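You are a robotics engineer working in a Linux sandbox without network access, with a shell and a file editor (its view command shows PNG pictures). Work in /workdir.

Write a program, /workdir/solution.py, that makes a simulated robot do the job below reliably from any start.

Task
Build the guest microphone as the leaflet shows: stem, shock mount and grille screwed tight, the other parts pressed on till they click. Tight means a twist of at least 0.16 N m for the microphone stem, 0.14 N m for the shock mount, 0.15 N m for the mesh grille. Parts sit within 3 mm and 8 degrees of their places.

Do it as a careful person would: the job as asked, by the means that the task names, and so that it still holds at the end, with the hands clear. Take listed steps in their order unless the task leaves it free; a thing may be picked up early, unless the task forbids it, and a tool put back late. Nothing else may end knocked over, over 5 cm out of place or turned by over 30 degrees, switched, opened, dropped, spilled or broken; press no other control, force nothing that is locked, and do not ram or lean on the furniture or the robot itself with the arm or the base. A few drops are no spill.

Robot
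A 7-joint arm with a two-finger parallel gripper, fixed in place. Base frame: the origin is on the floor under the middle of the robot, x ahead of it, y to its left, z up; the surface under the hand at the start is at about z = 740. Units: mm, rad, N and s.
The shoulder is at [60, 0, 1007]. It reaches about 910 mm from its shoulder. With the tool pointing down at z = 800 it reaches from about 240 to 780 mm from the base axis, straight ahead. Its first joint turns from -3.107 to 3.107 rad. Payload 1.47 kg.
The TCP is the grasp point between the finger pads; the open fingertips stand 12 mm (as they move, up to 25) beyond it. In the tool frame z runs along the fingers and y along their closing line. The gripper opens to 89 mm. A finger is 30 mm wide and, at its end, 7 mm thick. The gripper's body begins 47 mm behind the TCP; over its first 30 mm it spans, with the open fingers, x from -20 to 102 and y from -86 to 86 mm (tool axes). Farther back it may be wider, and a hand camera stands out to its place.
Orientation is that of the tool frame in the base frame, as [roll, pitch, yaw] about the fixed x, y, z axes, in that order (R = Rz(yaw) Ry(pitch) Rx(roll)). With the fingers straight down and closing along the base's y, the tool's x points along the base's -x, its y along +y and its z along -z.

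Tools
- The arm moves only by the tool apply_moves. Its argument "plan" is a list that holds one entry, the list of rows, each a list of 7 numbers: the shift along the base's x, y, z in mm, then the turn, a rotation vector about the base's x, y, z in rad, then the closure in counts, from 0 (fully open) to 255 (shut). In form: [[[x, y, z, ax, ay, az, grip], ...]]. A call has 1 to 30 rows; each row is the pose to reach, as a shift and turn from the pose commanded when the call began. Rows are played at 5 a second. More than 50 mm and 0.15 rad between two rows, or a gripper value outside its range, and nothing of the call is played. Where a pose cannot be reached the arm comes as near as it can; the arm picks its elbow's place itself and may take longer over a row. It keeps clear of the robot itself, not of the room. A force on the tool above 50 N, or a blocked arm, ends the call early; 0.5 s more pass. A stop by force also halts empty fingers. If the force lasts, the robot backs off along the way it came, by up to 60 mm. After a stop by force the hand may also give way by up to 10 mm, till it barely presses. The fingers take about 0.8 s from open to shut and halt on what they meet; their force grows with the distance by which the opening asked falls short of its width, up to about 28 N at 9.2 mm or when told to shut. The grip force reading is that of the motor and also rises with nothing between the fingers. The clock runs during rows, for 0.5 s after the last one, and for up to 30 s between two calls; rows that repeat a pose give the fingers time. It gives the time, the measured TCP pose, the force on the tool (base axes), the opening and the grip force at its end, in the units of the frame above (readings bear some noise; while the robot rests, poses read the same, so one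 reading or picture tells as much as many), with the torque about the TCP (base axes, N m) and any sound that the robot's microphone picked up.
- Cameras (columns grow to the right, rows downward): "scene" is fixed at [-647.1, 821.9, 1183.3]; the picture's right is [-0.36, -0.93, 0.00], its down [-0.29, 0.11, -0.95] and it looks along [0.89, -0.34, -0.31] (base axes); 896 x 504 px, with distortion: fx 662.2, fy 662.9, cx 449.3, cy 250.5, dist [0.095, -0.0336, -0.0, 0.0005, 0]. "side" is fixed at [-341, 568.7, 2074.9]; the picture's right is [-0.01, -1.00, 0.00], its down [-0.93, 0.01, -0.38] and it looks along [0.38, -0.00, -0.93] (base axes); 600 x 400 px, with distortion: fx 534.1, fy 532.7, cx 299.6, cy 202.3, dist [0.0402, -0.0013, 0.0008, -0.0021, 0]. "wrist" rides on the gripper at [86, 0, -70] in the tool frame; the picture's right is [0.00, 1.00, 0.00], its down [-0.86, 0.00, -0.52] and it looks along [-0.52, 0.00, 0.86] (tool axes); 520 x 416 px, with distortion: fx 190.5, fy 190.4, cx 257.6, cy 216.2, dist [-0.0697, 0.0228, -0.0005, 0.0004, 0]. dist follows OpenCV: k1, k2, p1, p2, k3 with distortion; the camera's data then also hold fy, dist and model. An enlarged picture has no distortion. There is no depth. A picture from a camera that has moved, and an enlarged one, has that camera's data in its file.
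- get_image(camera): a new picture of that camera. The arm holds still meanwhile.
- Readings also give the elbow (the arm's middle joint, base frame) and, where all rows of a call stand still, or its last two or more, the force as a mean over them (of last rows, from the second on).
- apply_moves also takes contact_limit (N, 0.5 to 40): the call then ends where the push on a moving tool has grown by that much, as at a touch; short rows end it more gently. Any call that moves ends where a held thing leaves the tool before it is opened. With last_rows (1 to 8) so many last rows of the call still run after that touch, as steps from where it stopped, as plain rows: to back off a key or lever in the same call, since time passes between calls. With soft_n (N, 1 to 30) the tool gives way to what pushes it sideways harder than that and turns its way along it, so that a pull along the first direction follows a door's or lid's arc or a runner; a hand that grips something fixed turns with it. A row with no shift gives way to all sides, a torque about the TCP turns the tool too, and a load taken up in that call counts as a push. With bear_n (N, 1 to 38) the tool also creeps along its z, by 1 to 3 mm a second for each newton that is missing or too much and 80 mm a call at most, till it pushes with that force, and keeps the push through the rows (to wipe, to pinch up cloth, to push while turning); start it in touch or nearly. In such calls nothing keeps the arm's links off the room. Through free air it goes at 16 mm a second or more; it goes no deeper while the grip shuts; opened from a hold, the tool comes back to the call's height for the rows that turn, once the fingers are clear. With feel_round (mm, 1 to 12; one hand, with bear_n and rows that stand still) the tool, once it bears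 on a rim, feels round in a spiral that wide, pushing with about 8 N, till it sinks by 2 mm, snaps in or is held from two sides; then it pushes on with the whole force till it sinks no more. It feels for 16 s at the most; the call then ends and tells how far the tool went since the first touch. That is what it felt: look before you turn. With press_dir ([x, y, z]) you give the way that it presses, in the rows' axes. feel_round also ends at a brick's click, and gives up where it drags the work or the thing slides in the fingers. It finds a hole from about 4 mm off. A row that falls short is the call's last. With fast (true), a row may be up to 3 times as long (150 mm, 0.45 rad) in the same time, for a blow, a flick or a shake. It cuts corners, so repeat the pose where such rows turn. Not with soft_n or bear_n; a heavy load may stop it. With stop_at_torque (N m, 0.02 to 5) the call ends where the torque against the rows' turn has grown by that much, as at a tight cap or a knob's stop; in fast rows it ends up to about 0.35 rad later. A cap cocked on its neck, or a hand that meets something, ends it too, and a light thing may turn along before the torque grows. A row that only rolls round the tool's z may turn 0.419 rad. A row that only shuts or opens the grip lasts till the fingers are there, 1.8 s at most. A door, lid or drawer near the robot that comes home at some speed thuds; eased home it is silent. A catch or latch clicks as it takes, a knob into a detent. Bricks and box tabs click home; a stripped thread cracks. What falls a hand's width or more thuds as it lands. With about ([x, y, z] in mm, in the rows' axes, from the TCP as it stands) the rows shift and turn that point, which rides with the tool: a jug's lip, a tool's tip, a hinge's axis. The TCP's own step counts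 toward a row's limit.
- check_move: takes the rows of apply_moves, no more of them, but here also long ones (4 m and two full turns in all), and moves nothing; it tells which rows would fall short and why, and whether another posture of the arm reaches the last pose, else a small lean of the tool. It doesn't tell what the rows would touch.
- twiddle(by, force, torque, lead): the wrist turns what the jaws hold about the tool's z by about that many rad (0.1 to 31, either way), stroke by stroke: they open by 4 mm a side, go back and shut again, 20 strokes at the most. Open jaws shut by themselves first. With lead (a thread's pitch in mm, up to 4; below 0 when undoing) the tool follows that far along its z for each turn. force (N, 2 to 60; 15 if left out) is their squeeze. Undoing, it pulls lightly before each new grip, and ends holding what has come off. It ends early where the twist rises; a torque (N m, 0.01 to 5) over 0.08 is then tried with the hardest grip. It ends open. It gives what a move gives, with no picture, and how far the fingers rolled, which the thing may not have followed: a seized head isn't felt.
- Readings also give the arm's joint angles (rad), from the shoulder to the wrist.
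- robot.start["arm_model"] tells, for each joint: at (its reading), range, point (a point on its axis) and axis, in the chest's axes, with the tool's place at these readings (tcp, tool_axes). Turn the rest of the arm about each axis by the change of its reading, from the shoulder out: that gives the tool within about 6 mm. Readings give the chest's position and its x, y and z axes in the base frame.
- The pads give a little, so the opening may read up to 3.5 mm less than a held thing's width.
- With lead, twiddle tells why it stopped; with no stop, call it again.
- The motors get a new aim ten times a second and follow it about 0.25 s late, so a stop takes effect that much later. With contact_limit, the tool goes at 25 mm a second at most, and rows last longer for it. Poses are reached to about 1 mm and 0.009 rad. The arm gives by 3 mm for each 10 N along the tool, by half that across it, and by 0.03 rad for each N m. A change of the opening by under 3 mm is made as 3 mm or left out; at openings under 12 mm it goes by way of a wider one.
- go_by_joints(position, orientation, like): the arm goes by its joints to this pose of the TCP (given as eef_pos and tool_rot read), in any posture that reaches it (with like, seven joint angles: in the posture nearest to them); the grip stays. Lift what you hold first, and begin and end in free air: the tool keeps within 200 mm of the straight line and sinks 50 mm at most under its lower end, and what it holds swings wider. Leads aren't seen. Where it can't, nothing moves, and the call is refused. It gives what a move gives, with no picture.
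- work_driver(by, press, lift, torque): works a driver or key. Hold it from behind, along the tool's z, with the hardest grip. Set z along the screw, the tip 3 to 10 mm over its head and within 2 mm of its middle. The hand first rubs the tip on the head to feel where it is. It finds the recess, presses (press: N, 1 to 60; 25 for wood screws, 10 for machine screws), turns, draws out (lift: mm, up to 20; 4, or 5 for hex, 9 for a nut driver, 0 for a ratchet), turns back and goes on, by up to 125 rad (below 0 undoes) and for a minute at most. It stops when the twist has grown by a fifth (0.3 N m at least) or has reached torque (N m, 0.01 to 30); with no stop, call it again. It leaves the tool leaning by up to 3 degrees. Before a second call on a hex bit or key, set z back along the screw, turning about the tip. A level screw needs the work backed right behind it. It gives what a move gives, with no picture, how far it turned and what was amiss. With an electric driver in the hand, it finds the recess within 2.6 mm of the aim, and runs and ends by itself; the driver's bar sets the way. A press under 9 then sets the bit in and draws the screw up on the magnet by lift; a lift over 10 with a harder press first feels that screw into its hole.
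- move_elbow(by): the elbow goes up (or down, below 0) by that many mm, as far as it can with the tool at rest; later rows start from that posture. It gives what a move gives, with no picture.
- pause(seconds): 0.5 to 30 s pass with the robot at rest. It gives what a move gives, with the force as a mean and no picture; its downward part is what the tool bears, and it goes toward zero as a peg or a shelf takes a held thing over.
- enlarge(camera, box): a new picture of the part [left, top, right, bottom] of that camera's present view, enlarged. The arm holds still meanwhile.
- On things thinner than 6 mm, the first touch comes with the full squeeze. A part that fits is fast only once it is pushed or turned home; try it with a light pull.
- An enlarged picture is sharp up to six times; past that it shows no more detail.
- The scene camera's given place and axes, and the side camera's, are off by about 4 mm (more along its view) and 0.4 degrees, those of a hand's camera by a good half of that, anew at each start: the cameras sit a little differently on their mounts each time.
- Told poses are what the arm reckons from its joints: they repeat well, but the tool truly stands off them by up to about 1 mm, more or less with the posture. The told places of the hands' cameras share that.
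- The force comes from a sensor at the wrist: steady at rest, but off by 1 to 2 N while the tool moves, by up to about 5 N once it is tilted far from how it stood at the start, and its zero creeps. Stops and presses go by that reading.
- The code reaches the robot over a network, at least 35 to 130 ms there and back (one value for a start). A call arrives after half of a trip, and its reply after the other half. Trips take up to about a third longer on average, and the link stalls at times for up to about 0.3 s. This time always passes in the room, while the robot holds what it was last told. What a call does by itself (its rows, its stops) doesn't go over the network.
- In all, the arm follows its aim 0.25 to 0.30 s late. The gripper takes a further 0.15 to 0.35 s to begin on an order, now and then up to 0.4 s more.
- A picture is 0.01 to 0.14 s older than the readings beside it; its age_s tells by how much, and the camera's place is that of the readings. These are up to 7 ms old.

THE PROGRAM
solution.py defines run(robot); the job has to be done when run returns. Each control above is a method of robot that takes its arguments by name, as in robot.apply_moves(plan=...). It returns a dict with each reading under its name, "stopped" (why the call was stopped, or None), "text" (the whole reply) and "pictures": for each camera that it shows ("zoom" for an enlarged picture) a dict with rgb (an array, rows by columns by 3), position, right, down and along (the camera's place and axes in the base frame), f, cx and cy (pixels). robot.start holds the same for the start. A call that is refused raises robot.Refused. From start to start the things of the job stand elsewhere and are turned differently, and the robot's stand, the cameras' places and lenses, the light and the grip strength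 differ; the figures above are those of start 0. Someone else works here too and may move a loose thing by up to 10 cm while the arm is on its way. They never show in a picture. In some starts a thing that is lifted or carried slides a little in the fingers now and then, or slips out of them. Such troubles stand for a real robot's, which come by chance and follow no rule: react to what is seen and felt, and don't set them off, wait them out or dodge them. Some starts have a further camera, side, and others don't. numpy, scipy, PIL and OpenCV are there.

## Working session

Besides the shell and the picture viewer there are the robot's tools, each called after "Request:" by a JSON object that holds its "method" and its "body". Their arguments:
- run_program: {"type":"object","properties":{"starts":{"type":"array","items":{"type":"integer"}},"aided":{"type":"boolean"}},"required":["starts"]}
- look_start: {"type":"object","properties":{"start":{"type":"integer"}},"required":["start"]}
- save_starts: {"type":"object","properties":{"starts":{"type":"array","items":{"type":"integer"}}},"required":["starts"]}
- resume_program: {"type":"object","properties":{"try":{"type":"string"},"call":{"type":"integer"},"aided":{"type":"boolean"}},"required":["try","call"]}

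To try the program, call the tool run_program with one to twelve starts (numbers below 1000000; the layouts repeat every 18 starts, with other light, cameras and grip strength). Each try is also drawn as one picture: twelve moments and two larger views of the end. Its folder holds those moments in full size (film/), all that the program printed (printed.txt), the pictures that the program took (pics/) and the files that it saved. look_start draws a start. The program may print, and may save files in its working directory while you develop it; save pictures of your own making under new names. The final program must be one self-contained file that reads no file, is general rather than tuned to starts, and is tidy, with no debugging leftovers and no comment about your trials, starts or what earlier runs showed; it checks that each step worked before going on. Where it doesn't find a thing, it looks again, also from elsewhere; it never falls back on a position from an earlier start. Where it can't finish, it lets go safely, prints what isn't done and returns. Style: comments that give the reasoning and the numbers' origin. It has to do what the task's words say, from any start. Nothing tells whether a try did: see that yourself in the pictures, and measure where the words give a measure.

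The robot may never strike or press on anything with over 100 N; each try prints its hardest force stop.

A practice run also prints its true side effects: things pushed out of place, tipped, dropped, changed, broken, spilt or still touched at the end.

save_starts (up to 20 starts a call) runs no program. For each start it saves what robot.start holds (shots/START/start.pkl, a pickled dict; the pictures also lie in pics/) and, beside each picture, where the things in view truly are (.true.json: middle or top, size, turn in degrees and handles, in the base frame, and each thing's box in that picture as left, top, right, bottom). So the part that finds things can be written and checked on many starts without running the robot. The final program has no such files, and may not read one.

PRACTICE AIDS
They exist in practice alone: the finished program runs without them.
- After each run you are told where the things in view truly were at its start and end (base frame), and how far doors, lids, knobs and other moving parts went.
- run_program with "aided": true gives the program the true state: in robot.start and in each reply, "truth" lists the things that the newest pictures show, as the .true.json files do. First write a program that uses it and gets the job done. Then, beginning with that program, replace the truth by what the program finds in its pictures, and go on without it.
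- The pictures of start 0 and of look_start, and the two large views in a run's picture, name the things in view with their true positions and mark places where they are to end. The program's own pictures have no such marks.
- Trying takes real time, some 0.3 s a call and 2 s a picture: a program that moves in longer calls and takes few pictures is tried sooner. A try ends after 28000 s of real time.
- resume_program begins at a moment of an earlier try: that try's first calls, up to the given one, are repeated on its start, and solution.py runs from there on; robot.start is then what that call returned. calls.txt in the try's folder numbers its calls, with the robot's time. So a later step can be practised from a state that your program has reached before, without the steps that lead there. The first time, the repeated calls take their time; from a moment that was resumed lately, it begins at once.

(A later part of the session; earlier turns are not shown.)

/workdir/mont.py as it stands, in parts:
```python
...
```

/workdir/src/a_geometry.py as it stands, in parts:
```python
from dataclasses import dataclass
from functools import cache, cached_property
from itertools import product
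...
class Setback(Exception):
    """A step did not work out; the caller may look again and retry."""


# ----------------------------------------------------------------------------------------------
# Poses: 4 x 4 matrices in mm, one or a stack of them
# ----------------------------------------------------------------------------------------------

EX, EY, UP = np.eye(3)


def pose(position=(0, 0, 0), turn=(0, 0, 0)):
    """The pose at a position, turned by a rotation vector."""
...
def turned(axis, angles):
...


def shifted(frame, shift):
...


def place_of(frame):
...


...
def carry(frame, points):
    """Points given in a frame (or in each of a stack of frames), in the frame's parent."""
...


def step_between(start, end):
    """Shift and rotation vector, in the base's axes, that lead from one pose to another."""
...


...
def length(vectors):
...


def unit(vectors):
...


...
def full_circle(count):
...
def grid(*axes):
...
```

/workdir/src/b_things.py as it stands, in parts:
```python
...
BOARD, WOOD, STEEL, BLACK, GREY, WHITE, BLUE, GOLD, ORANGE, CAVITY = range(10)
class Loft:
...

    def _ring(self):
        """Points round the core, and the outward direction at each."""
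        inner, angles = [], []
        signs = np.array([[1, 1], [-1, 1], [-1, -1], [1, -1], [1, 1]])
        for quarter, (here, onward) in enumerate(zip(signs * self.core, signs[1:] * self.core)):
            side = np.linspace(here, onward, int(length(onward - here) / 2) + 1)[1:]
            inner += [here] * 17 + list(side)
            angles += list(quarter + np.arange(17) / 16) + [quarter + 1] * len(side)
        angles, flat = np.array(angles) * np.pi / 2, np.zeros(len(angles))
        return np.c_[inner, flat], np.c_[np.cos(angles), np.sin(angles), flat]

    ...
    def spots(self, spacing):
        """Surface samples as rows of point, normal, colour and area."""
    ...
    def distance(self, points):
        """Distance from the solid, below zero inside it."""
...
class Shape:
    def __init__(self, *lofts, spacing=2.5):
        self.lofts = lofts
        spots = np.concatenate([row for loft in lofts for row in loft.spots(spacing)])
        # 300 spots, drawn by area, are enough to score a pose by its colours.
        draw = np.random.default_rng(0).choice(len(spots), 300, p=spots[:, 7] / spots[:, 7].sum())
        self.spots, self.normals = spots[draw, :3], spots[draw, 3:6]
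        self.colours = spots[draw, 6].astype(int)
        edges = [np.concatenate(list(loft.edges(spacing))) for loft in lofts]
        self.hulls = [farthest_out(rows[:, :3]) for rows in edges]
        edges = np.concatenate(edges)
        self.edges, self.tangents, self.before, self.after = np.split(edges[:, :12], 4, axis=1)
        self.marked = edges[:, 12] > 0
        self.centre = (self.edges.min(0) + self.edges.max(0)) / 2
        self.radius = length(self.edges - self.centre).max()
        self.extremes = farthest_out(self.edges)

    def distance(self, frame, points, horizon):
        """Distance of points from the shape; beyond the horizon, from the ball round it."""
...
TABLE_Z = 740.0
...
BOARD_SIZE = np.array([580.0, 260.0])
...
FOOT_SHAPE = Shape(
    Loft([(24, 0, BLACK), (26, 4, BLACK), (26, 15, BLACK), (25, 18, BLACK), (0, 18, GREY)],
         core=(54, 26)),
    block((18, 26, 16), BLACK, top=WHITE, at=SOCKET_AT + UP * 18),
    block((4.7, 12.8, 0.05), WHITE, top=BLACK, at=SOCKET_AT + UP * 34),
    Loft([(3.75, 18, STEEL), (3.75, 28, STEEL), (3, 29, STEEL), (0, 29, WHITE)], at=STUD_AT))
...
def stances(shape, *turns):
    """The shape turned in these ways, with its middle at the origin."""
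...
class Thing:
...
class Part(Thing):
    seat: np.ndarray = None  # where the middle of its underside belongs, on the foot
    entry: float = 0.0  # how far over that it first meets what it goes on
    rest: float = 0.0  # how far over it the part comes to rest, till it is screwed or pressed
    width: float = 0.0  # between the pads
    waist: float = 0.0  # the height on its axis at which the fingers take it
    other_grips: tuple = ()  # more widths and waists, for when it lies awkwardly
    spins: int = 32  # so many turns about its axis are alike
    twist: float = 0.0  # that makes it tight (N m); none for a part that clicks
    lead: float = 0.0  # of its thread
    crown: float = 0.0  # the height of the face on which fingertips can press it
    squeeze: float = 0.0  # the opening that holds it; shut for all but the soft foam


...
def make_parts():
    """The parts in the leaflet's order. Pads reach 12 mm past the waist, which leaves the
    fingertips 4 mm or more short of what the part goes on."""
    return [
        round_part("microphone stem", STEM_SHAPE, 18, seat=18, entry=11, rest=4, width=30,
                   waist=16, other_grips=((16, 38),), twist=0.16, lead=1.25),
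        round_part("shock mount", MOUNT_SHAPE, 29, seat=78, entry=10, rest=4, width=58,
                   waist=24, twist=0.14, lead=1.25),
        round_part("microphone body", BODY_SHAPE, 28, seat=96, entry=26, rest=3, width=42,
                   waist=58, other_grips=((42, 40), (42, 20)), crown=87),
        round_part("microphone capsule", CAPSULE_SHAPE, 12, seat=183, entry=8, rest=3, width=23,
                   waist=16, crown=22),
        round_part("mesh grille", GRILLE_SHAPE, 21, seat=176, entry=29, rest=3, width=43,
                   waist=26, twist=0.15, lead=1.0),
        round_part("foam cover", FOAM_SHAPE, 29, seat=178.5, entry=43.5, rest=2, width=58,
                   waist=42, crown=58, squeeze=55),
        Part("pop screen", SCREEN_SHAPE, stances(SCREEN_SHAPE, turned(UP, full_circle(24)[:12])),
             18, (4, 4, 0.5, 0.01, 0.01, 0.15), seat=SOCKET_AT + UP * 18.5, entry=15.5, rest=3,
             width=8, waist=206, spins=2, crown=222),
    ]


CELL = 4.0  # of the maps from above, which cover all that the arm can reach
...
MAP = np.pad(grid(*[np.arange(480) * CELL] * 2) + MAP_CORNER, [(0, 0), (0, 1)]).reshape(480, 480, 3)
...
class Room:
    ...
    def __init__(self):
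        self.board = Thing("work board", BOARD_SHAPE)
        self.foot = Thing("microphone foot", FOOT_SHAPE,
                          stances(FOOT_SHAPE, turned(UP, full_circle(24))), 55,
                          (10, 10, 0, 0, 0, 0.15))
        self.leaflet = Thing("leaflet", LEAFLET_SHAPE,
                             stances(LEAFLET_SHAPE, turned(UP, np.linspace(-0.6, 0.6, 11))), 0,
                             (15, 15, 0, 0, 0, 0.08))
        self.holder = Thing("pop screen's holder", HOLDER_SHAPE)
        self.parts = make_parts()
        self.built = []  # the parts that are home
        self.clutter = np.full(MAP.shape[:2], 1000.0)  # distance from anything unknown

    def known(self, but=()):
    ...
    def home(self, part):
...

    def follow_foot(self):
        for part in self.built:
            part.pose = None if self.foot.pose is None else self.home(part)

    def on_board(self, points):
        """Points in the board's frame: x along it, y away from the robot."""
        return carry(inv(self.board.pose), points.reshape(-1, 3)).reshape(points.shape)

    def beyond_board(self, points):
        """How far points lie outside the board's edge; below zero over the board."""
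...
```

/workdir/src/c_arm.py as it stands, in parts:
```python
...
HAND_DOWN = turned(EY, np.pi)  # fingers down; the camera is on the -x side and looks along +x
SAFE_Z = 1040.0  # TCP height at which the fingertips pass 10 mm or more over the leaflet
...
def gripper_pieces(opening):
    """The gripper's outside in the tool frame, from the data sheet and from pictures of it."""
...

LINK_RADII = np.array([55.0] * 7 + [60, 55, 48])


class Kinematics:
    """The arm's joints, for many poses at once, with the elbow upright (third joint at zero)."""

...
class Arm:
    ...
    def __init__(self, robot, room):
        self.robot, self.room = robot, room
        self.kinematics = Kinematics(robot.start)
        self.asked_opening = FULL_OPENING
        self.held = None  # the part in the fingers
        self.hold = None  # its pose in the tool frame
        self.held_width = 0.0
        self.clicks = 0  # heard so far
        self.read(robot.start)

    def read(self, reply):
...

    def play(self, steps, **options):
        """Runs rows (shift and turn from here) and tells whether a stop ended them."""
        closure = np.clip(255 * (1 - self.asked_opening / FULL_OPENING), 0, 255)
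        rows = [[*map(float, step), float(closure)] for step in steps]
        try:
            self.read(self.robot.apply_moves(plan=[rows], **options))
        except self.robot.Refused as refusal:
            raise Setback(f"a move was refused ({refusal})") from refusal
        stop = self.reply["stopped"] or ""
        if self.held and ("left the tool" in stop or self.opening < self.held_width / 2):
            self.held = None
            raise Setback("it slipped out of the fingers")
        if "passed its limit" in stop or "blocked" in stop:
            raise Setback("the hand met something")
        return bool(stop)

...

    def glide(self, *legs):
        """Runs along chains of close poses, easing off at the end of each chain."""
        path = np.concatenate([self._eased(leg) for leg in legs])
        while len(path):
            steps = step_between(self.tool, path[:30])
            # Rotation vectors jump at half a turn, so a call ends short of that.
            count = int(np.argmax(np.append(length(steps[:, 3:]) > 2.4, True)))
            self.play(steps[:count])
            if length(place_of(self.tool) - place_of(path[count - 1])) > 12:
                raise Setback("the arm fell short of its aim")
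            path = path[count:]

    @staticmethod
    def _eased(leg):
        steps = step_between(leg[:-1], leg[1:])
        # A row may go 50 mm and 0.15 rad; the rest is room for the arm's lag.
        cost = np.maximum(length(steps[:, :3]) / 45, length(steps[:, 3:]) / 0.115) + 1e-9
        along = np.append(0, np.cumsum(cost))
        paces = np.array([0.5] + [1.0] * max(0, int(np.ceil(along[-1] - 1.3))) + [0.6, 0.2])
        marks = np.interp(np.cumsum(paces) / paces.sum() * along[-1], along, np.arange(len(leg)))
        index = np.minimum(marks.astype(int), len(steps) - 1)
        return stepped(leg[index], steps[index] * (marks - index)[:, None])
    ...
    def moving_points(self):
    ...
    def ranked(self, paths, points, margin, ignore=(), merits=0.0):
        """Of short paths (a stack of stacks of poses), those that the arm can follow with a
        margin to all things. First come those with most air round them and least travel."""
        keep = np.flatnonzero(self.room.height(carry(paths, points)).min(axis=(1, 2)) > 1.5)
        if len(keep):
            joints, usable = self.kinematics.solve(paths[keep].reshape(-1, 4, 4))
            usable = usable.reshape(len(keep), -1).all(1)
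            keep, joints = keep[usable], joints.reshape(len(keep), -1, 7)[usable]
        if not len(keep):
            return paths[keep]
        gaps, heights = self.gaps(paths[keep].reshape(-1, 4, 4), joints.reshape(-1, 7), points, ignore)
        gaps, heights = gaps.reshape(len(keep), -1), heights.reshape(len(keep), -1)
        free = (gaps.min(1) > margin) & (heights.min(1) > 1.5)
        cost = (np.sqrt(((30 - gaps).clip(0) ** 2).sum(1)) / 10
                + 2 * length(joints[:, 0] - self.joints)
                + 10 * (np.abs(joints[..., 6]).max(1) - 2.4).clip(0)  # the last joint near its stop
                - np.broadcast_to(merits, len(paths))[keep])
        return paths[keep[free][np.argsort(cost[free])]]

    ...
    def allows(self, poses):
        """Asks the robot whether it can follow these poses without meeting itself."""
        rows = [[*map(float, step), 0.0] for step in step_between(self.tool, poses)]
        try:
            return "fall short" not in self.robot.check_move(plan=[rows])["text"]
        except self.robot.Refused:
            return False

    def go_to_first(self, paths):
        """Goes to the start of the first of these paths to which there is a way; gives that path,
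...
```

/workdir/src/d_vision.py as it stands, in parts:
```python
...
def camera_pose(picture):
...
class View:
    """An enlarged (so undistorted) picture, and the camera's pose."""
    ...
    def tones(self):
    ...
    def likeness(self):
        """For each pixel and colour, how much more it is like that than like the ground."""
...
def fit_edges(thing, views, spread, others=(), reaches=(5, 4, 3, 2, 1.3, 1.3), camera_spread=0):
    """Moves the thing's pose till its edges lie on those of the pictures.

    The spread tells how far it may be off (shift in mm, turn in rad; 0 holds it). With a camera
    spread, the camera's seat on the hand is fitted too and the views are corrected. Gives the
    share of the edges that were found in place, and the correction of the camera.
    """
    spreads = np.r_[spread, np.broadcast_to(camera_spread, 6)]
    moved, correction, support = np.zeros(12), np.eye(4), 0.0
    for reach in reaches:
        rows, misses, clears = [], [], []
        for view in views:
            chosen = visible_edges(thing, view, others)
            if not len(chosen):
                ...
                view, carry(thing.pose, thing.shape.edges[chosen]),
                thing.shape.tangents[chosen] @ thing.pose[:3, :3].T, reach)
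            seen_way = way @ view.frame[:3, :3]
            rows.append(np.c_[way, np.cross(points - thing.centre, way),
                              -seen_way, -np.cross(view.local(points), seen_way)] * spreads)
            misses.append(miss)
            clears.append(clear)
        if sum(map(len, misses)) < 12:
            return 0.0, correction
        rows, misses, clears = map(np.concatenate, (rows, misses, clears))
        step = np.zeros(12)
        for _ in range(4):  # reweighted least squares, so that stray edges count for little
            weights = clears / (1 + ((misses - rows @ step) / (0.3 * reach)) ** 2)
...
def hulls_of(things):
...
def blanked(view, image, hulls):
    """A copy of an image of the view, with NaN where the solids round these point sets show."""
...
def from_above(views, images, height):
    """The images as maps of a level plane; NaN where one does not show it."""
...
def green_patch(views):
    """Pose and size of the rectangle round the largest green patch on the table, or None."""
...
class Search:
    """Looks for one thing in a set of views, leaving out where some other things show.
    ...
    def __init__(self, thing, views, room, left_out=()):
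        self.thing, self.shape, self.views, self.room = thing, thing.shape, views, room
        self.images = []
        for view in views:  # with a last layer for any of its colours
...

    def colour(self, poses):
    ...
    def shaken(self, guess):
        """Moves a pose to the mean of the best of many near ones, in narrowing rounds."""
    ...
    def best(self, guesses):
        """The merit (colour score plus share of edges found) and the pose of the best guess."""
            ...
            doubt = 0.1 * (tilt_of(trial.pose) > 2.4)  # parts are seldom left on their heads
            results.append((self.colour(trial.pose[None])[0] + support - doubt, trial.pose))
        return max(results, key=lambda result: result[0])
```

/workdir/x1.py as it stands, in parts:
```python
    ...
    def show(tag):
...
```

```bash
cd /workdir && awk '/advance foam/{f=1} f' runs/021_start11/log.txt | grep -v "^  #" | cut -c1-200 | sed -n 18,50p; ls runs/021_start11/o | tail -20; grep -n "^  #" runs/021_start11/log.txt | sed -n 1,40p | cut -c1-200
```

```text
inspect foam cover cpu=34
  inspect False 0.66 foam cover c=[468.4  51.5 985.2] tilt=0.4 err=[ 2.4  0.5 30.2] true tilt=0
survey  cpu=35
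  spot 0.43 microphone foot None
SETBACK in survey: the microphone foot is not in sight
SETBACK in advance: the microphone foot is not in sight
back_off  cpu=37
advance foam cover cpu=37
survey  cpu=37
  spot 0.84 microphone foot c=[467.5  79.9 763. ] tilt=0.0 err=[ 0.5 -0.1  0. ] true tilt=0 yaw=88.0/-90.0
  spot 0.92 leaflet c=[692.6 103.9 872.8] tilt=0.0
  spot 0.67 pop screen c=[525.2 328.9 857. ] tilt=0.2 err=[49.2  8.9  0. ] true tilt=0 yaw=-72.4/-90.0
  spot 0.55 foam cover c=[510.4  96.5 777.3] tilt=5.3 err=[  44.4   45.5 -177.7] true tilt=0
  = microphone foot c=[467.5  79.9 763. ] tilt=0.0 err=[ 0.5 -0.1  0. ] true tilt=0 yaw=88.0/-90.0
  = leaflet c=[692.6 103.9 872.8] tilt=0.0
  = pop screen's holder c=[479.2 321.  754. ] tilt=0.9
  = microphone stem c=[468.5 107.9 799. ] tilt=0.0 err=[ 1.5 55.9  0. ] true tilt=0
  = shock mount c=[468.5 107.9 846. ] tilt=0.0 err=[ 1.5 55.9  0. ] true tilt=0
  = microphone body c=[468.5 107.9 889.5] tilt=0.0 err=[ 1.5 55.9 -0.5] true tilt=0
  = microphone capsule c=[468.5 107.9 940. ] tilt=0.0 err=[ 1.5 55.9  0. ] true tilt=0
  = mesh grille c=[468.5 107.9 944.5] tilt=0.0 err=[ 1.5 55.9 -0.5] true tilt=0
  = foam cover c=[510.4  96.5 777.3] tilt=5.3 err=[  44.4   45.5 -177.7] true tilt=0
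  = pop screen c=[525.2 328.9 857. ] tilt=0.2 err=[49.2  8.9  0. ] true tilt=0 yaw=-72.4/-90.0
  correction [ 1.75 -1.45  2.46 -1.49  2.52 -6.13]
inspect foam cover cpu=42
  inspect False 0.12 foam cover c=[510.4  96.5 777.3] tilt=5.3 err=[  44.4   44.5 -177.7] true tilt=0
survey  cpu=43
  spot 0.48 microphone foot None
SETBACK in survey: the microphone foot is not in sight
SETBACK in advance: the microphone foot is not in sight
back_off  cpu=45
advance foam cover cpu=45
survey  cpu=45
0567_clutter.jpg
0567_survey.jpg
0571_survey.jpg
0572_survey.jpg
0575_survey.jpg
0576_survey.jpg
0579_survey.jpg
0580_clutter.jpg
0580_survey.jpg
0587_survey.jpg
0588_survey.jpg
0591_survey.jpg
0592_survey.jpg
0597_survey.jpg
0598_survey.jpg
0601_survey.jpg
0602_survey.jpg
0605_survey.jpg
0606_clutter.jpg
0606_survey.jpg
3:  #1 check would fall short: row 16, 17 (row 16: joint 1, 7 at its end (1 is at the shoulder); short by 2.0 mm and 1.379 rad; another posture of the arm reaches the last pose)
4:  #2 check would fall short: row 16, 17 (row 16: joint 1, 7 at its end (1 is at the shoulder); short by 2.0 mm and 1.379 rad; another posture of the arm reaches the last pose)
5:  #3 check would fall short: row 16, 17 (row 16: joint 1, 7 at its end (1 is at the shoulder); short by 1.0 mm and 1.431 rad; another posture of the arm reaches the last pose)
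6:  #4 check would fall short: row 16, 17 (row 16: joint 1, 7 at its end (1 is at the shoulder); short by 2.0 mm and 1.588 rad; another posture of the arm reaches the last pose)
7:  #5 check would fall short: row 16, 17 (row 16: joint 1, 7 at its end (1 is at the shoulder); short by 1.0 mm and 1.204 rad; another posture of the arm reaches the last pose)
8:  #6 check would fall short: row 16, 17 (row 16: joint 1, 7 at its end (1 is at the shoulder); short by 2.0 mm and 1.431 rad; another posture of the arm reaches the last pose)
9:  #7 check would fall short: row 16, 17 (row 16: joint 7 at its end (1 is at the shoulder); short by 2.0 mm and 1.606 rad; another posture of the arm reaches the last pose)
10:  #8 check would fall short: row 16, 17 (row 16: joint 1, 7 at its end (1 is at the shoulder); short by 1.0 mm and 1.606 rad; another posture of the arm reaches the last pose)
11:  #9 check would fall short: row 16, 17 (row 16: the arm would meet the robot's body; short by 4.0 mm and 1.501 rad; another posture of the arm reaches the last pose)
12:  #10 check would fall short: row 16, 17 (row 16: the arm would meet the robot's body; short by 5.0 mm and 1.606 rad; another posture of the arm reaches the last pose)
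13:  #11 check would fall short: row 16, 17 (row 16: the arm would meet the robot's body; short by 4.0 mm and 1.431 rad; another posture of the arm reaches the last pose)
14:  #12 check would fall short: row 16, 17 (row 16: the arm would meet the robot's body; short by 5.0 mm and 1.728 rad; another posture of the arm reaches the last pose)
15:  #13 check would fall short: row 16, 17 (row 16: the arm would meet the robot's body; short by 4.0 mm and 1.257 rad; another posture of the arm reaches the last pose)
16:  #14 check would fall short: row 16, 17 (row 16: the arm would meet the robot's body; short by 4.0 mm and 1.518 rad; another posture of the arm reaches the last pose)
17:  #15 check would fall short: row 16, 17 (row 16: the arm would meet the robot's body; short by 6.0 mm and 1.815 rad; another posture of the arm reaches the last pose)
18:  #16 check would fall short: row 16, 17 (row 16: the arm would meet the robot's body; short by 5.0 mm and 1.658 rad; another posture of the arm reaches the last pose)
19:  #17 check would fall short: row 16, 17 (row 16: the arm would meet the robot's body; short by 10.0 mm and 2.042 rad; another posture of the arm reaches the last pose)
20:  #18 check would fall short: row 16, 17 (row 16: the arm would meet the robot's body; short by 13.0 mm and 2.199 rad; another posture of the arm reaches the last pose)
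21:  #19 check would fall short: row 16, 17 (row 16: the arm would meet the robot's body; short by 8.0 mm and 1.885 rad; another posture of the arm reaches the last pose)
22:  #20 check would fall short: row 16, 17 (row 16: the arm would meet the robot's body; short by 11.0 mm and 2.182 rad; another posture of the arm reaches the last pose)
23:  #21 check would fall short: row 16, 17 (row 16: the arm would meet the robot's body; short by 9.0 mm and 1.868 rad; another posture of the arm reaches the last pose)
24:  #22 check would fall short: row 16, 17 (row 16: the arm would meet the robot's body; short by 10.0 mm and 2.042 rad; another posture of the arm reaches the last pose)
25:  #23 check would fall short: row 16, 17 (row 16: the arm would meet the robot's body; short by 14.0 mm and 2.321 rad; another posture of the arm reaches the last pose)
26:  #24 check would fall short: row 16, 17 (row 16: the arm would meet the robot's body; short by 10.0 mm and 2.059 rad; another posture of the arm reaches the last pose)
27:  #26 t=5.9 n=15 [-410.94   89.84   -1.5     0.21    0.03   -1.44    0.  ]  -> [-12.2, 444.6, 1060.3] w=88.7 F=[0.0, 0.0, -0.1] Mz=0.0 q=[ 1.1  -0.27  0.62  2.05  0.02  1.17  0.01]  
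28:  #30 t=7.9 n=6 [143.71 -91.71  -0.3   -0.     0.     0.     0.  ]  -> [132.4, 352.8, 1059.1] w=88.7 F=[0.1, 0.0, 0.1] Mz=0.0 q=[ 1.09 -0.58  0.25  2.34  0.08  1.18 -0.41]  
29:  #34 t=9.9 n=6 [142.16 -91.77   0.9    0.    -0.    -0.     0.  ]  -> [274.3, 260.8, 1060.6] w=88.7 F=[-0.2, 0.1, -0.1] Mz=-0.01 q=[ 0.96 -0.66 -0.07  2.4  -0.02  1.19 -0.79]  
30:  #38 t=15.3 n=23 [ 89.7  143.2   -0.6    0.29   0.16  -2.36   0.  ]  -> [363.9, 404.5, 1059.8] w=88.7 F=[0.0, 0.1, 0.0] Mz=0.01 q=[ 0.58 -0.01  0.41  1.82 -0.17  1.22  1.74]  
31:  #42 t=17.3 n=6 [   0.1  -170.5     0.2    -0.     -0.     -0.01    0.  ]  -> [363.9, 233.7, 1059.9] w=88.7 F=[-0.4, 0.2, 0.0] Mz=0.01 q=[ 0.54 -0.46  0.16  2.25 -0.07  1.19  1.41]  
32:  #46 t=19.3 n=6 [   0.1  -169.7     0.1     0.      0.      0.01    0.  ]  -> [364.4, 63.6, 1059.8] w=88.7 F=[0.2, 0.1, 0.1] Mz=0.0 q=[ 0.43 -0.76 -0.13  2.45 -0.16  1.25  1.06]  
33:  #50 t=24.4 n=21 [  3.6  186.4    0.2   -0.43   0.     2.16   0.  ]  -> [367.9, 250.5, 1060.1] w=88.7 F=[0.2, 0.2, -0.4] Mz=0.01 q=[ 1.07 -0.41 -0.26  2.2  -0.27  1.22 -0.6 ]  
34:  #54 t=26.4 n=6 [   0.1 -170.5   -0.1    0.    -0.    -0.     0. ]  -> [367.6, 79.6, 1060.3] w=88.7 F=[-0.2, 0.5, -0.3] Mz=0.0 q=[ 0.89 -0.81 -0.41  2.42 -0.41  1.33 -0.85]  
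35:  #58 t=28.4 n=6 [   0.4 -169.6   -0.3   -0.    -0.     0.     0. ]  -> [368.5, -90.0, 1059.9] w=88.7 F=[-0.1, 0.3, -0.1] Mz=0.01 q=[ 0.73 -1.01 -0.66  2.4  -0.61  1.44 -1.2 ]  
45:  #62 t=40.0 n=8 [  96.29  170.29 -151.88    0.05    0.2    -0.53    0.  ]  -> [465.0, 81.1, 907.7] w=88.7 F=[-0.1, 0.0, 0.1] Mz=0.0 q=[ 1.12 -0.18 -0.9   2.34 -0.18  0.93 -0.63]  
46:  #65 t=43.8 n=15 [-0.21 -0.81  0.32  0.01  0.    1.5   0.  ]  -> [464.3, 79.6, 908.2] w=88.7 F=[0.0, -0.2, -0.1] Mz=0.0 q=[ 1.36 -0.27 -1.13  2.34 -0.3   0.95 -2.04]  
47:  #68 t=48.7 n=21 [ 0.33  0.51 -0.13 -0.   -0.   -2.33  0.  ]  -> [464.7, 80.6, 908.0] w=88.7 F=[-0.1, 0.1, -0.3] Mz=-0.01 q=[ 0.98 -0.16 -0.77  2.35 -0.14  0.92  0.17]  
48:  #69 t=50.9 n=8 [ 0.09 -0.31  0.02 -0.    0.   -0.77  0.  ]  -> [464.9, 79.9, 908.1] w=88.7 F=[-0.1, 0.3, 0.0] Mz=0.0 q=[ 0.94 -0.15 -0.73  2.34 -0.13  0.92  0.93]  
49:  #72 t=54.7 n=15 [-0.11  0.39 -0.08  0.   -0.   -1.5   0.  ]  -> [464.3, 80.6, 908.3] w=88.7 F=[-0.2, 0.1, -0.1] Mz=0.0 q=[ 0.76 -0.13 -0.55  2.34 -0.09  0.92  2.39]  
62:  #75 t=59.4 n=5 [-112.25   -2.91  -42.57   -0.     -0.      0.03    0.  ]  -> [352.3, 77.7, 865.5] w=88.7 F=[-0.2, 0.2, 0.2] Mz=0.0 q=[ 0.71 -0.47 -0.47  2.76 -0.29  0.83  2.59]  
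63:  #78 t=61.6 n=7 [91.75 55.83  7.27  0.    0.01  0.53  0.  ]  -> [444.3, 133.6, 872.7] w=88.7 F=[-0.2, 0.3, 0.0] Mz=-0.01 q=[ 0.96 -0.09 -0.62  2.41 -0.07  0.81  1.96]  
```

```bash
cd /workdir && ls runs/021_start0/o | head -40 | tr '\n' ' '; cd runs/021_start0/o; python ../../../mont.py /workdir/v/a.jpg 4 0.75 0003_survey.jpg 0004_survey.jpg 0007_survey.jpg 0008_survey.jpg 0011_survey.jpg 0012_survey.jpg 0025_clutter.jpg 0051_check.jpg 0067_hold.jpg 0068_check.jpg 0071_check.jpg 0212_hold.jpg
```

```text
0003_survey.jpg 0004_survey.jpg 0007_survey.jpg 0008_survey.jpg 0011_survey.jpg 0012_survey.jpg 0015_survey.jpg 0018_survey.jpg 0022_survey.jpg 0025_clutter.jpg 0025_survey.jpg 0028_inspect.jpg 0032_inspect.jpg 0035_inspect.jpg 0035_survey.jpg 0039_check.jpg 0039_survey.jpg 0050_survey.jpg 0051_check.jpg 0051_survey.jpg 0055_survey.jpg 0056_survey.jpg 0059_survey.jpg 0060_survey.jpg 0063_survey.jpg 0064_clutter.jpg 0064_survey.jpg 0067_check.jpg 0067_hold.jpg 0068_check.jpg 0069_hold.jpg 0071_check.jpg 0071_hold.jpg 0080_check.jpg 0123_check.jpg 0126_inspect.jpg 0129_inspect.jpg 0132_inspect.jpg 0136_check.jpg 0144_check.jpg 
```

View /workdir/v/a.jpg

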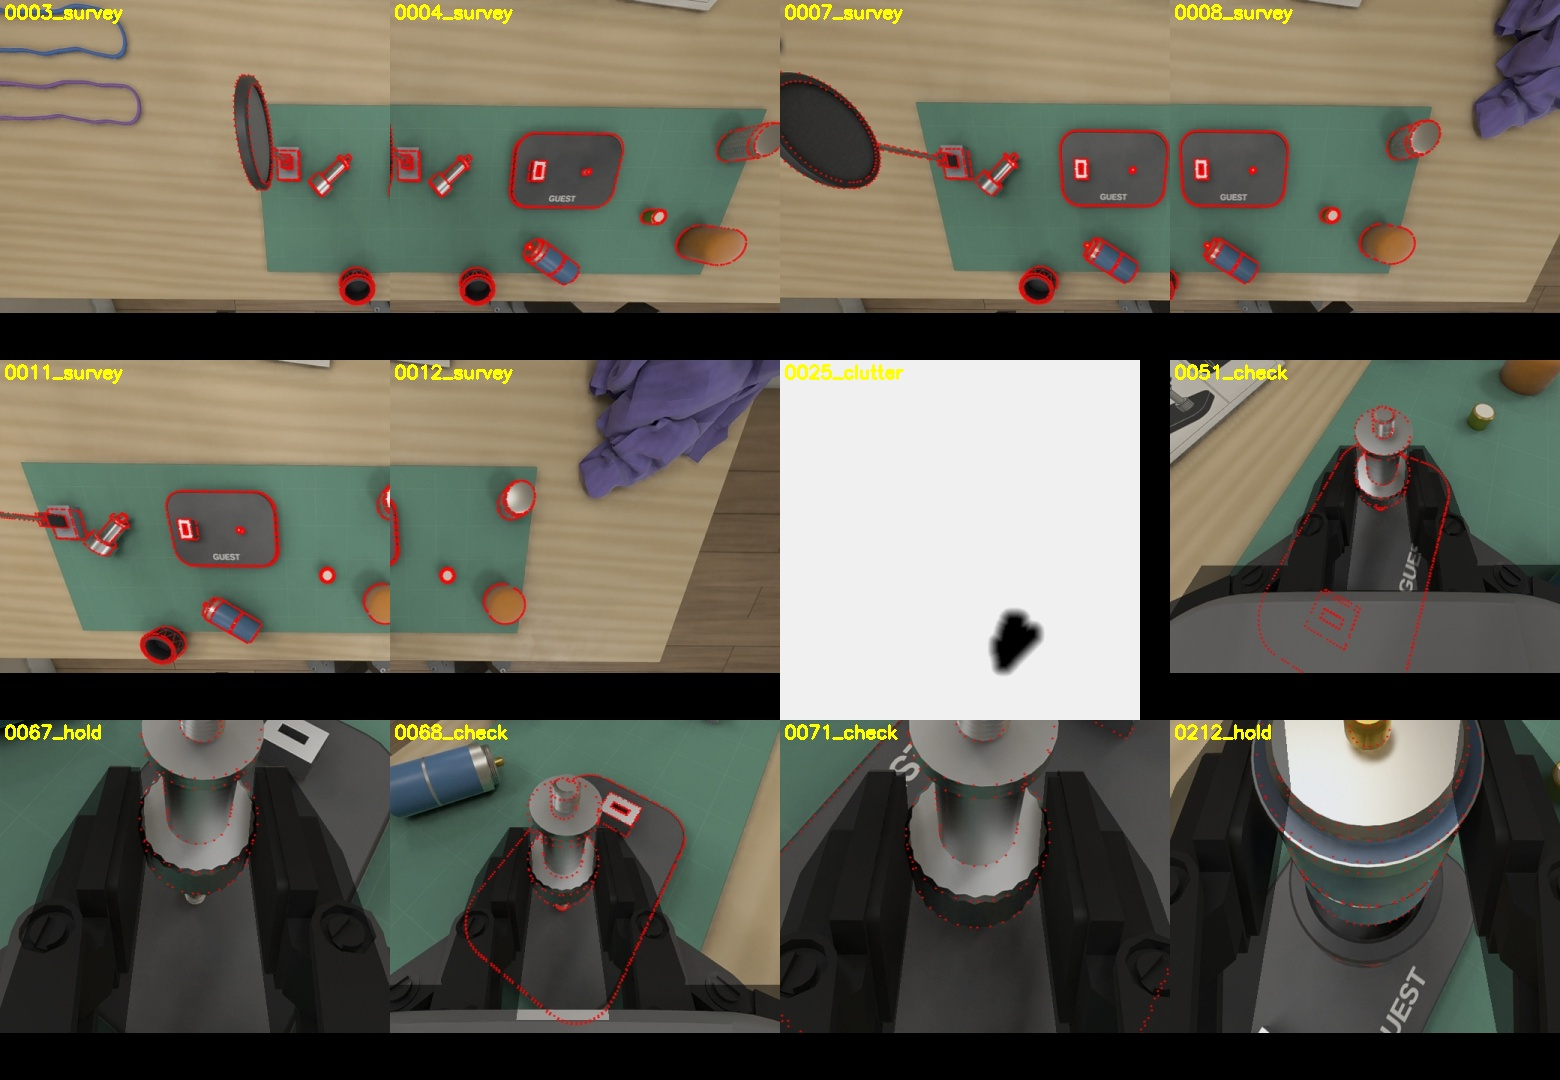

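```bash
cd /workdir && rm -rf src_bak1 && cp -r src src_bak2 && grep -ho "\] \(snap\|click\|thud\|[a-z]*\) " runs/021_*/log.txt | sort | uniq -c | head; python - <<'E'
import re
def sub(f,a,b,n=1):
    s=open(f).read(); assert s.count(a)>=1,(f,a); open(f,'w').write(s.replace(a,b) if n==0 else s.replace(a,b,n))
A,B,C,D,Ee,F=[f'src/{x}.py' for x in 'a_geometry b_things c_arm d_vision e_eyes f_job'.split()]
sub(A,"from dataclasses import dataclass\nfrom functools import cache, cached_property","from copy import copy\nfrom dataclasses import dataclass\nfrom functools import cached_property")
sub(A,'''    """A step did not work out; the caller may look again and retry."""
''','''    """A step did not work out; the caller may look again and retry."""


class Cramped(Setback):
    """The arm stopped short of the robot's own body."""


class Slipped(Setback):
    """The part has left the fingers."""
''')
# things
sub(B,'''    def _ring(self):''','''    def moved(self, shift):
        other = copy(self)
        other.frame = shifted(self.frame, shift)
        return other

    def _ring(self):''')
sub(B,'''        # 300 spots, drawn by area''','''        spots = spots[np.min([loft.distance(spots[:, :3]) for loft in lofts], axis=0) > -0.5]
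        # 300 spots, drawn by area''')
sub(B,'''    def on_board(self, points):''','''    def assembly(self):
        """The foot with all that is built on it, as one thing to look for."""
        shape = Shape(*FOOT_SHAPE.lofts,
                      *[loft.moved(part.seat) for part in self.built for loft in part.shape.lofts])
        return Thing(self.foot.name, shape, stances(shape, turned(UP, full_circle(24))), 55,
                     (10, 10, 0, 0, 0, 0.15))

    def on_board(self, points):''')
sub(B,'''        self.foot = Thing("microphone foot", FOOT_SHAPE,
                          stances(FOOT_SHAPE, turned(UP, full_circle(24))), 55,
                          (10, 10, 0, 0, 0, 0.15))
''','''        self.foot = Thing("microphone foot", FOOT_SHAPE)
''')
sub(B,'''    def follow_foot(self):
        for part in self.built:
            part.pose = None if self.foot.pose is None else self.home(part)
''','''    def place_foot(self, frame):
        self.foot.pose = frame
        for part in self.built:
            part.pose = None if frame is None else self.home(part)
''')
sub(B,'''    spins: int = 32  # so many turns about its axis are alike
''','''    round: bool = True
''')
sub(B,'''    squeeze: float = 0.0''','''    pin: float = 0.0  # the room that they leave between them there
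    squeeze: float = 0.0''')
sub(B,"other_grips=((42, 40), (42, 20)), crown=87)","other_grips=((42, 40), (42, 20)), crown=87, pin=16)")
sub(B,"waist=206, spins=2, crown=222","waist=206, round=False, crown=222")
sub(B,"seat=96, entry=26, rest=3","seat=96, entry=26, rest=2")
# arm
sub(C,'''            self.held = None
            raise Setback("it slipped out of the fingers")
''','''            self.held = None
            raise Slipped("it slipped out of the fingers")
        if "robot's body" in stop:
            raise Cramped("the arm came too near the robot's body")
''')
s=open(C).read()
i=s.index("    def glide(self"); j=s.index("    @staticmethod\n    def _eased")
s=s[:i]+'''    def raise_elbow(self):
        """Turns of the hand make the elbow drift, perhaps towards the mast; this undoes that."""
        self.read(self.robot.move_elbow(by=80))

    def glide(self, *legs):
        """Runs along chains of close poses, easing off at the end of each chain."""
        path, stalls = np.concatenate([self._eased(leg) for leg in legs]), 0
        while len(path):
            if self.joints[0] > MAST_SIDE - 0.2 and self.joints[2] < -0.15:
                self.raise_elbow()
            steps = step_between(self.tool, path[:30 if not stalls else 2])
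            # Rotation vectors jump at half a turn, so a call ends short of that.
            count = int(np.argmax(np.append(length(steps[:, 3:]) > 2.4, True)))
            try:
                self.play(steps[:count])
            except Cramped:  # go on from there in short calls, with the elbow raised between them
                stalls += 1
                if stalls > 2:
                    raise
                left = step_between(self.tool, path[:count])
                path = path[np.argmin(length(left[:, :3]) + 300 * length(left[:, 3:])):]
                continue
            if length(place_of(self.tool) - place_of(path[count - 1])) > 12:
                raise Setback("the arm fell short of its aim")
            path = path[count:]

'''+s[j:]
open(C,'w').write(s)
sub(C,'''LINK_RADII = np.array([55.0] * 7 + [60, 55, 48])
''','''LINK_RADII = np.array([55.0] * 7 + [60, 55, 48])
# A mast stands on the robot at about (-105, 170). The upper arm meets it with the first joint at
# 1.85, and turns of the hand can add 0.3 to what is planned.
MAST_SIDE = 1.55
''')
sub(C,'''                - np.broadcast_to(merits''','''                + 60 * (joints[..., 0].max(1) - MAST_SIDE).clip(0)
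                - np.broadcast_to(merits''')
sub(C,'''        rows = [[*map(float, step), 0.0] for step in step_between(self.tool, poses)]
        try:''','''        rows, turn = [], np.zeros(3)
        for step in step_between(self.tool, poses):  # past half a turn, keep the way round
            ways = step[3:] + np.outer((0, -2 * np.pi), unit(step[3:]))
            turn = ways[np.argmin(length(ways - turn))]
            rows.append([*map(float, step[:3]), *map(float, turn), 0.0])
        try:''')
sub(D,"            return 0.0, correction","            return np.nan, correction")
sub(D,'''    share of the edges that were found in place, and the correction of the camera.''','''    share of the edges that were found in place (NaN if too few are in view to tell), and the
    correction of the camera.''')
sub(D,'''            results.append((self.colour(trial.pose[None])[0] + support - doubt, trial.pose))''','''            merit = self.colour(trial.pose[None])[0] + np.nan_to_num(support) - doubt
            results.append((merit, trial.pose))''')
sub(D,'''        self.thing, self.shape, self.views, self.room = thing, thing.shape, views, room
        self.images = []''','''        self.thing, self.shape, self.views, self.room = thing, thing.shape, views, room
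        self.images = []''')
E
cat > src/e_eyes.py <<'E'


# ----------------------------------------------------------------------------------------------
# Looking for things with the hand's camera
# ----------------------------------------------------------------------------------------------

LEAST_MERIT = 0.75  # seen closely, a part in its true pose scores 0.95 to 1.6
LEAST_FAR_MERIT = 0.5  # from afar, 0.7 or more
LEAST_SUPPORT = 0.3  # edges found: 0.45 to 0.9 of a thing that is there, under 0.2 of one gone
LEVEL_SPREAD = np.array([1, 1, 0, 0, 0, 0.015])  # of a thing that rests flat: x, y and heading


class Eyes:
    def __init__(self, robot, arm, room):
        self.robot, self.arm, self.room = robot, arm, room
        self.lens = robot.start["pictures"]["wrist"]
        self.mounting = inv(arm.tool) @ camera_pose(self.lens)  # as told, in the tool frame
        self.correction = None  # of that, once it has been measured
        self.tint = None
        self.sweeps = 0
        # The board shows in the first pictures well enough to tell where to look closer.
        patch = green_patch([View(picture) for picture in robot.start["pictures"].values()])
        ahead = np.arctan2(arm.tool[1, 3], arm.tool[0, 3])
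        under_hand = turned(UP, ahead - np.pi / 2) @ pose((0, 500, TABLE_Z))
        room.board.pose = patch[0] if patch else under_hand

    def take(self, box):
        """An enlarged picture, with the gripper blanked out."""
        reply = self.robot.enlarge(camera="wrist", box=[float(side) for side in box])
        view = View(reply["pictures"]["zoom"], self.tint)
        if self.correction is not None:
            view.frame = view.frame @ self.correction
        pieces = [carry(self.arm.tool, piece) for piece in gripper_pieces(self.arm.opening)]
        view.logs = blanked(view, view.logs, pieces)
        return view

    def zoom(self, point, radius):
        """A picture of a ball round a point."""
        lens, (rows, columns) = self.lens, self.lens["rgb"].shape[:2]
        seen = carry(inv(self.arm.tool @ self.mounting), point[None])[0]
        depth = max(seen[2], 30)
        ray = np.clip(seen[:2] / depth, -1.3, 1.3)
        bend = 1 + lens["dist"][0] * (ray @ ray) + lens["dist"][1] * (ray @ ray) ** 2
        middle = np.array([lens["cx"], lens["cy"]]) + lens["f"] * ray * bend
        # Off the axis a ball's picture is stretched; past six times there is no more detail.
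        half = max(lens["f"] * radius / depth * np.sqrt(1 + ray @ ray), rows / 12)
        half = min(half, rows / 2) * np.array([columns / rows, 1])
        middle = np.clip(middle, half, np.array([columns, rows]) - half)
        return self.take([*(middle - half), *(middle + half)])

    def look_at(self, thing):
        return self.zoom(thing.centre, thing.shape.radius + 12)

    def sweep(self):
        """Wide pictures from four stations; each sweep turns the hand another way."""
        arm, (rows, columns) = self.arm, self.lens["rgb"].shape[:2]
        turn = (0, 0.5, -0.5, 1.2, -1.2)[self.sweeps % 5]
        self.sweeps += 1
        views = []
        # With the camera on the far side and a lean of 0.2 rad, the picture above the fingers
        # spans the board and the table's near edge; with 0.7, the board and the leaflet.
        for along, lean in ((-170, 0.2), (0, 0.2), (0, 0.7), (170, 0.2)):
            hand = turned(EX, lean) @ turned(UP, turn - np.pi / 2) @ HAND_DOWN
            offsets = grid([0, -40, 40], [0, -50, 50], [0, 60, 200])
            stations = self.room.board.pose @ pose(offsets + (along, -60, SAFE_Z + 20 - TABLE_Z))
            paths = arm.ranked((stations @ hand)[:, None], arm.moving_points(), 20,
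                               merits=-length(offsets))
            if arm.go_to_first(paths) is None:
                continue
            for left in (0, 0.41):
                view = self.take([left * columns, 0, (left + 0.59) * columns, 0.59 * rows])
                view.logs = blanked(view, view.logs, hulls_of([arm.held] if arm.held else []))
                views.append(view)
        return views

    def find_board(self):
        """Sweeps till the pictures hold the whole board, and gives them."""
        board = self.room.board
        for _ in range(6):
            views = self.sweep()
            if self.correction is not None and views:  # it is measured already, and fixed
                return views
            patch = green_patch(views) if views else None
            if patch is None:
                board.pose = turned(UP, -1.0) @ board.pose  # look further round the robot
                continue
            moved = length(place_of(patch[0]) - place_of(board.pose))
            board.pose = patch[0]
            if moved < 100 and np.abs(patch[1] - BOARD_SIZE).max() < 40:
                self.tint = np.median(np.concatenate([view.tones[view.green] for view in views]), 0)
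                for view in views:
                    view.tint = self.tint
                return views
        raise Setback("the work board is not in sight")

    def spot(self, thing, views, allowed, last):
        """The thing's pose in wide pictures, or None; the last known pose is tried too."""
        room = self.room
        search = Search(thing, views, room, left_out=room.known(but=[thing, room.holder]))
        if thing.blob:
            offsets = grid(*[[-0.5, 0, 0.5]] * 2, [0]) * thing.blob
            guesses = search.guesses(search.places(allowed), offsets)
        else:  # too large to make a patch of its own: try it everywhere
            guesses = search.guesses([np.zeros(3)], MAP[::7, ::7][allowed[::7, ::7]])
        merit, found = search.best(guesses)
        if last is not None and search.best([last])[0] > max(merit - 0.15, LEAST_FAR_MERIT):
            return last  # which may come from a closer look
        return found if merit > LEAST_FAR_MERIT else None

    def survey(self):
        """Finds anew all that is loose on and round the board."""
        room = self.room
        views = self.find_board()
        screen, near = room.parts[-1], room.beyond_board(MAP) < 220
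        loose = [part for part in room.parts if part not in [*room.built, self.arm.held]]
        last = {thing: thing.pose for thing in [room.foot, *loose]}
        for thing in last:
            thing.pose = None
        room.place_foot(None)
        found = self.spot(room.assembly(), views, near, last[room.foot])
        room.place_foot(last[room.foot] if found is None else found)
        if room.leaflet.pose is None:
            behind = (np.abs(room.on_board(MAP)[..., :2] - (0, 310)) < (250, 130)).all(2)
            room.leaflet.pose = self.spot(room.leaflet, views, behind, None)
        # Large and plainly coloured parts go first, so that they can't be taken for the others.
        for part in sorted(loose, key=lambda part: (part is not screen, part.twist > 0, -part.blob)):
            part.pose = self.spot(part, views, near, last[part])
            if part is screen and screen.pose is not None and room.holder.pose is None:
                room.holder.pose = screen.pose
        for part in loose:  # what did not show is still kept clear of
            part.pose = last[part] if part.pose is None else part.pose
        self.map_clutter(views)
        if found is None:
            raise Setback("the microphone foot is not in sight")
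        if room.holder.pose is None:  # the hand must not go down beside a tall thing unseen
            raise Setback("the pop screen is not in sight")
        if self.correction is None:
            self.calibrate(views)

    def map_clutter(self, views):
        """Marks the cells that no picture shows as bare table or board, or as a known thing."""
        room = self.room
        bare = [blanked(view, view.likeness[..., [BOARD, WOOD]].max(2), hulls_of(room.known()))
                for view in views]
        maps = from_above(views, bare, TABLE_Z)
        unknown = np.isfinite(maps).any(0) & (np.nan_to_num(maps).max(0) < 0.25)
        unknown &= room.on_board(MAP)[..., 1] > -BOARD_SIZE[1] / 2  # nearer lies the floor
        # What is under 20 mm wide is a shadow or a fringe.
        unknown = cv2.morphologyEx(np.uint8(unknown), cv2.MORPH_OPEN, np.ones((5, 5), np.uint8))
        room.clutter = cv2.distanceTransform(1 - unknown, cv2.DIST_L2, 5).clip(0, 250) * CELL

    def calibrate(self, far_views):
        """Measures how the camera sits on the hand: the foot must be in one place in the far
        pictures, and in near ones with the hand rolled all round."""
        arm, room, foot = self.arm, self.room, self.room.foot
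        views = list(far_views)
        outward = np.arctan2(foot.centre[1], foot.centre[0])
        for roll in (0.8, 2.3, -0.8, -2.3):
            stations = (pose(foot.centre + np.outer((145, 200, 260), UP))
                        @ turned(UP, outward + np.pi + roll) @ HAND_DOWN)
            paths = arm.ranked(stations[:, None], arm.moving_points(), 25, merits=(40, 20, 0))
            if arm.go_to_first(paths) is not None:
                views.append(self.look_at(foot))
        if not all(self.check(copy(foot), view, 4 * LEVEL_SPREAD) for view in views[len(far_views):]):
            raise Setback("the foot has moved")
        # The data sheet puts the camera's seat within about 2.5 mm and 0.005 rad.
        _, self.correction = fit_edges(foot, views, 5 * LEVEL_SPREAD, room.known(but=[foot]),
                                       (5, 4, 3, 2, 2, 1.3, 1.3), [2.5] * 3 + [0.005] * 3)
        for thing in [room.board, *room.known(but=[foot, room.holder])]:
            spread = 5 * LEVEL_SPREAD if thing is room.board else thing.shake
            fit_edges(thing, far_views, spread, room.known(but=[thing]))

    def close_views(self, thing):
        """Pictures of a thing from three sides, from as near as the arm can safely come."""
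        arm, centre, radius = self.arm, thing.centre, thing.shape.radius
        across = np.cross(unit(centre * (1, 1, 0)), UP)
        hands = (turned(across, np.array([0, 0.45]))[:, None] @ turned(UP, full_circle(12))
                 @ HAND_DOWN).reshape(-1, 4, 4)
        # Where in the picture the thing shall be (above the fingers), and how far off.
        aims = unit(grid([-0.45, 0, 0.45], [-0.6, -0.3, 0], [1]))
        aims = np.concatenate([aims * (distance + 1.2 * radius) for distance in (160, 260)])
        places = centre - carry(hands @ self.mounting, aims)
        tools = shifted(hands[:, None], places).reshape(-1, 4, 4)
        sights = place_of(tools @ self.mounting) - centre
        lines = centre + sights[:, None] * np.linspace(0.15, 1, 18)[:, None]
        openness = self.room.distance(lines, ignore=[thing, arm.held]).min(1).clip(0, 25)
        # From about 30 degrees off the vertical both a part's top and its side show.
        merits = openness - length(sights) / 25 - 30 * np.abs(np.arccos(unit(sights)[:, 2]) - 0.52)
        views = []
        for _ in range(3):
            apart = np.min([length(unit(sights) - unit(view.eye - centre)) for view in views]
                           + [np.full(len(tools), 0.7)], axis=0)
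            paths = arm.ranked(tools[:, None], arm.moving_points(), 25, merits=merits + 50 * apart)
            if arm.go_to_first(paths) is not None:
                views.append(self.zoom(centre, radius + 20))
        return views

    def inspect(self, part):
        """Takes a close look where the part is believed to be; tells whether it is there."""
        room = self.room
        views = self.close_views(part)
        if not views:
            raise Setback("the hand can't get near enough to see it")
        search = Search(part, views, room)
        guesses = [part.pose, *search.guesses([part.centre], grid(*[[-7, 0, 7]] * 2, [0]))]
        if length((part.centre - place_of(room.home(part)))[:2]) < 30:  # it may be partly on
            guesses += list(shifted(room.home(part), np.outer(np.arange(0, part.entry + 3, 4), UP)))
        merit, found = search.best(guesses)
        if found is not None:  # the two ends of a part can look much alike
            flipped = found @ pose(2 * part.shape.centre) @ turned(EY, np.pi)
            merit, found = search.best([found, search.shaken(flipped)])
        if merit < LEAST_MERIT:
            return False
        # The pop screen's faces look alike; it is to face on the foot as it does in its holder.
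        backward = not part.round and found[:3, 0] @ room.foot.pose[:3, 0] < 0
        part.pose = found @ turned(UP, np.pi * backward)
        return True

    def locate(self, part):
        for attempt in range(4):
            if attempt or part.pose is None:
                self.survey()
            if part.pose is not None and self.inspect(part):
                return
            part.pose = None
        raise Setback("it is nowhere in sight")

    def check(self, thing, view, spread, if_hidden=False):
        """Corrects a thing's pose from one picture; tells whether the thing is there."""
        trial = copy(thing)
        others = [other for other in self.room.known() if other.name != thing.name]
        support, _ = fit_edges(trial, [view], spread, others)
        if support > LEAST_SUPPORT:
            thing.pose = trial.pose
        return if_hidden if np.isnan(support) else support > LEAST_SUPPORT

    def check_hold(self, views):
        """Corrects the held part's pose in the fingers, where it may slide and swing between the
        pads but hardly move across them."""
        arm = self.arm
        trial, views = Thing(arm.held.name, arm.held.shape, pose=arm.hold), list(map(copy, views))
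        for view in views:
            view.frame = inv(arm.tool) @ view.frame
        support, _ = fit_edges(trial, views, (2.5, 0.4, 2.5, 0.004, 0.05, 0.004))
        if support > LEAST_SUPPORT:
            arm.take_hold(arm.held, trial.pose)
        return support > LEAST_SUPPORT
E
python - <<'E'
def sub(f,a,b,n=1):
    s=open(f).read(); assert s.count(a)>=1,(f,a); open(f,'w').write(s.replace(a,b) if n==0 else s.replace(a,b,n))
C='/workdir/src/c_arm.py'
sub(C,'''    def play(self, steps''','''    def take_hold(self, part, hold):
        self.held, self.hold = part, hold
        part.pose = self.tool @ hold

    def play(self, steps''')
E
```

```text
    853 ]  
      2 ] foam 
      2 ] mesh 
     10 ] microphone 
      4 ] shock 
      2 ] snap 
    201 ] true 
```

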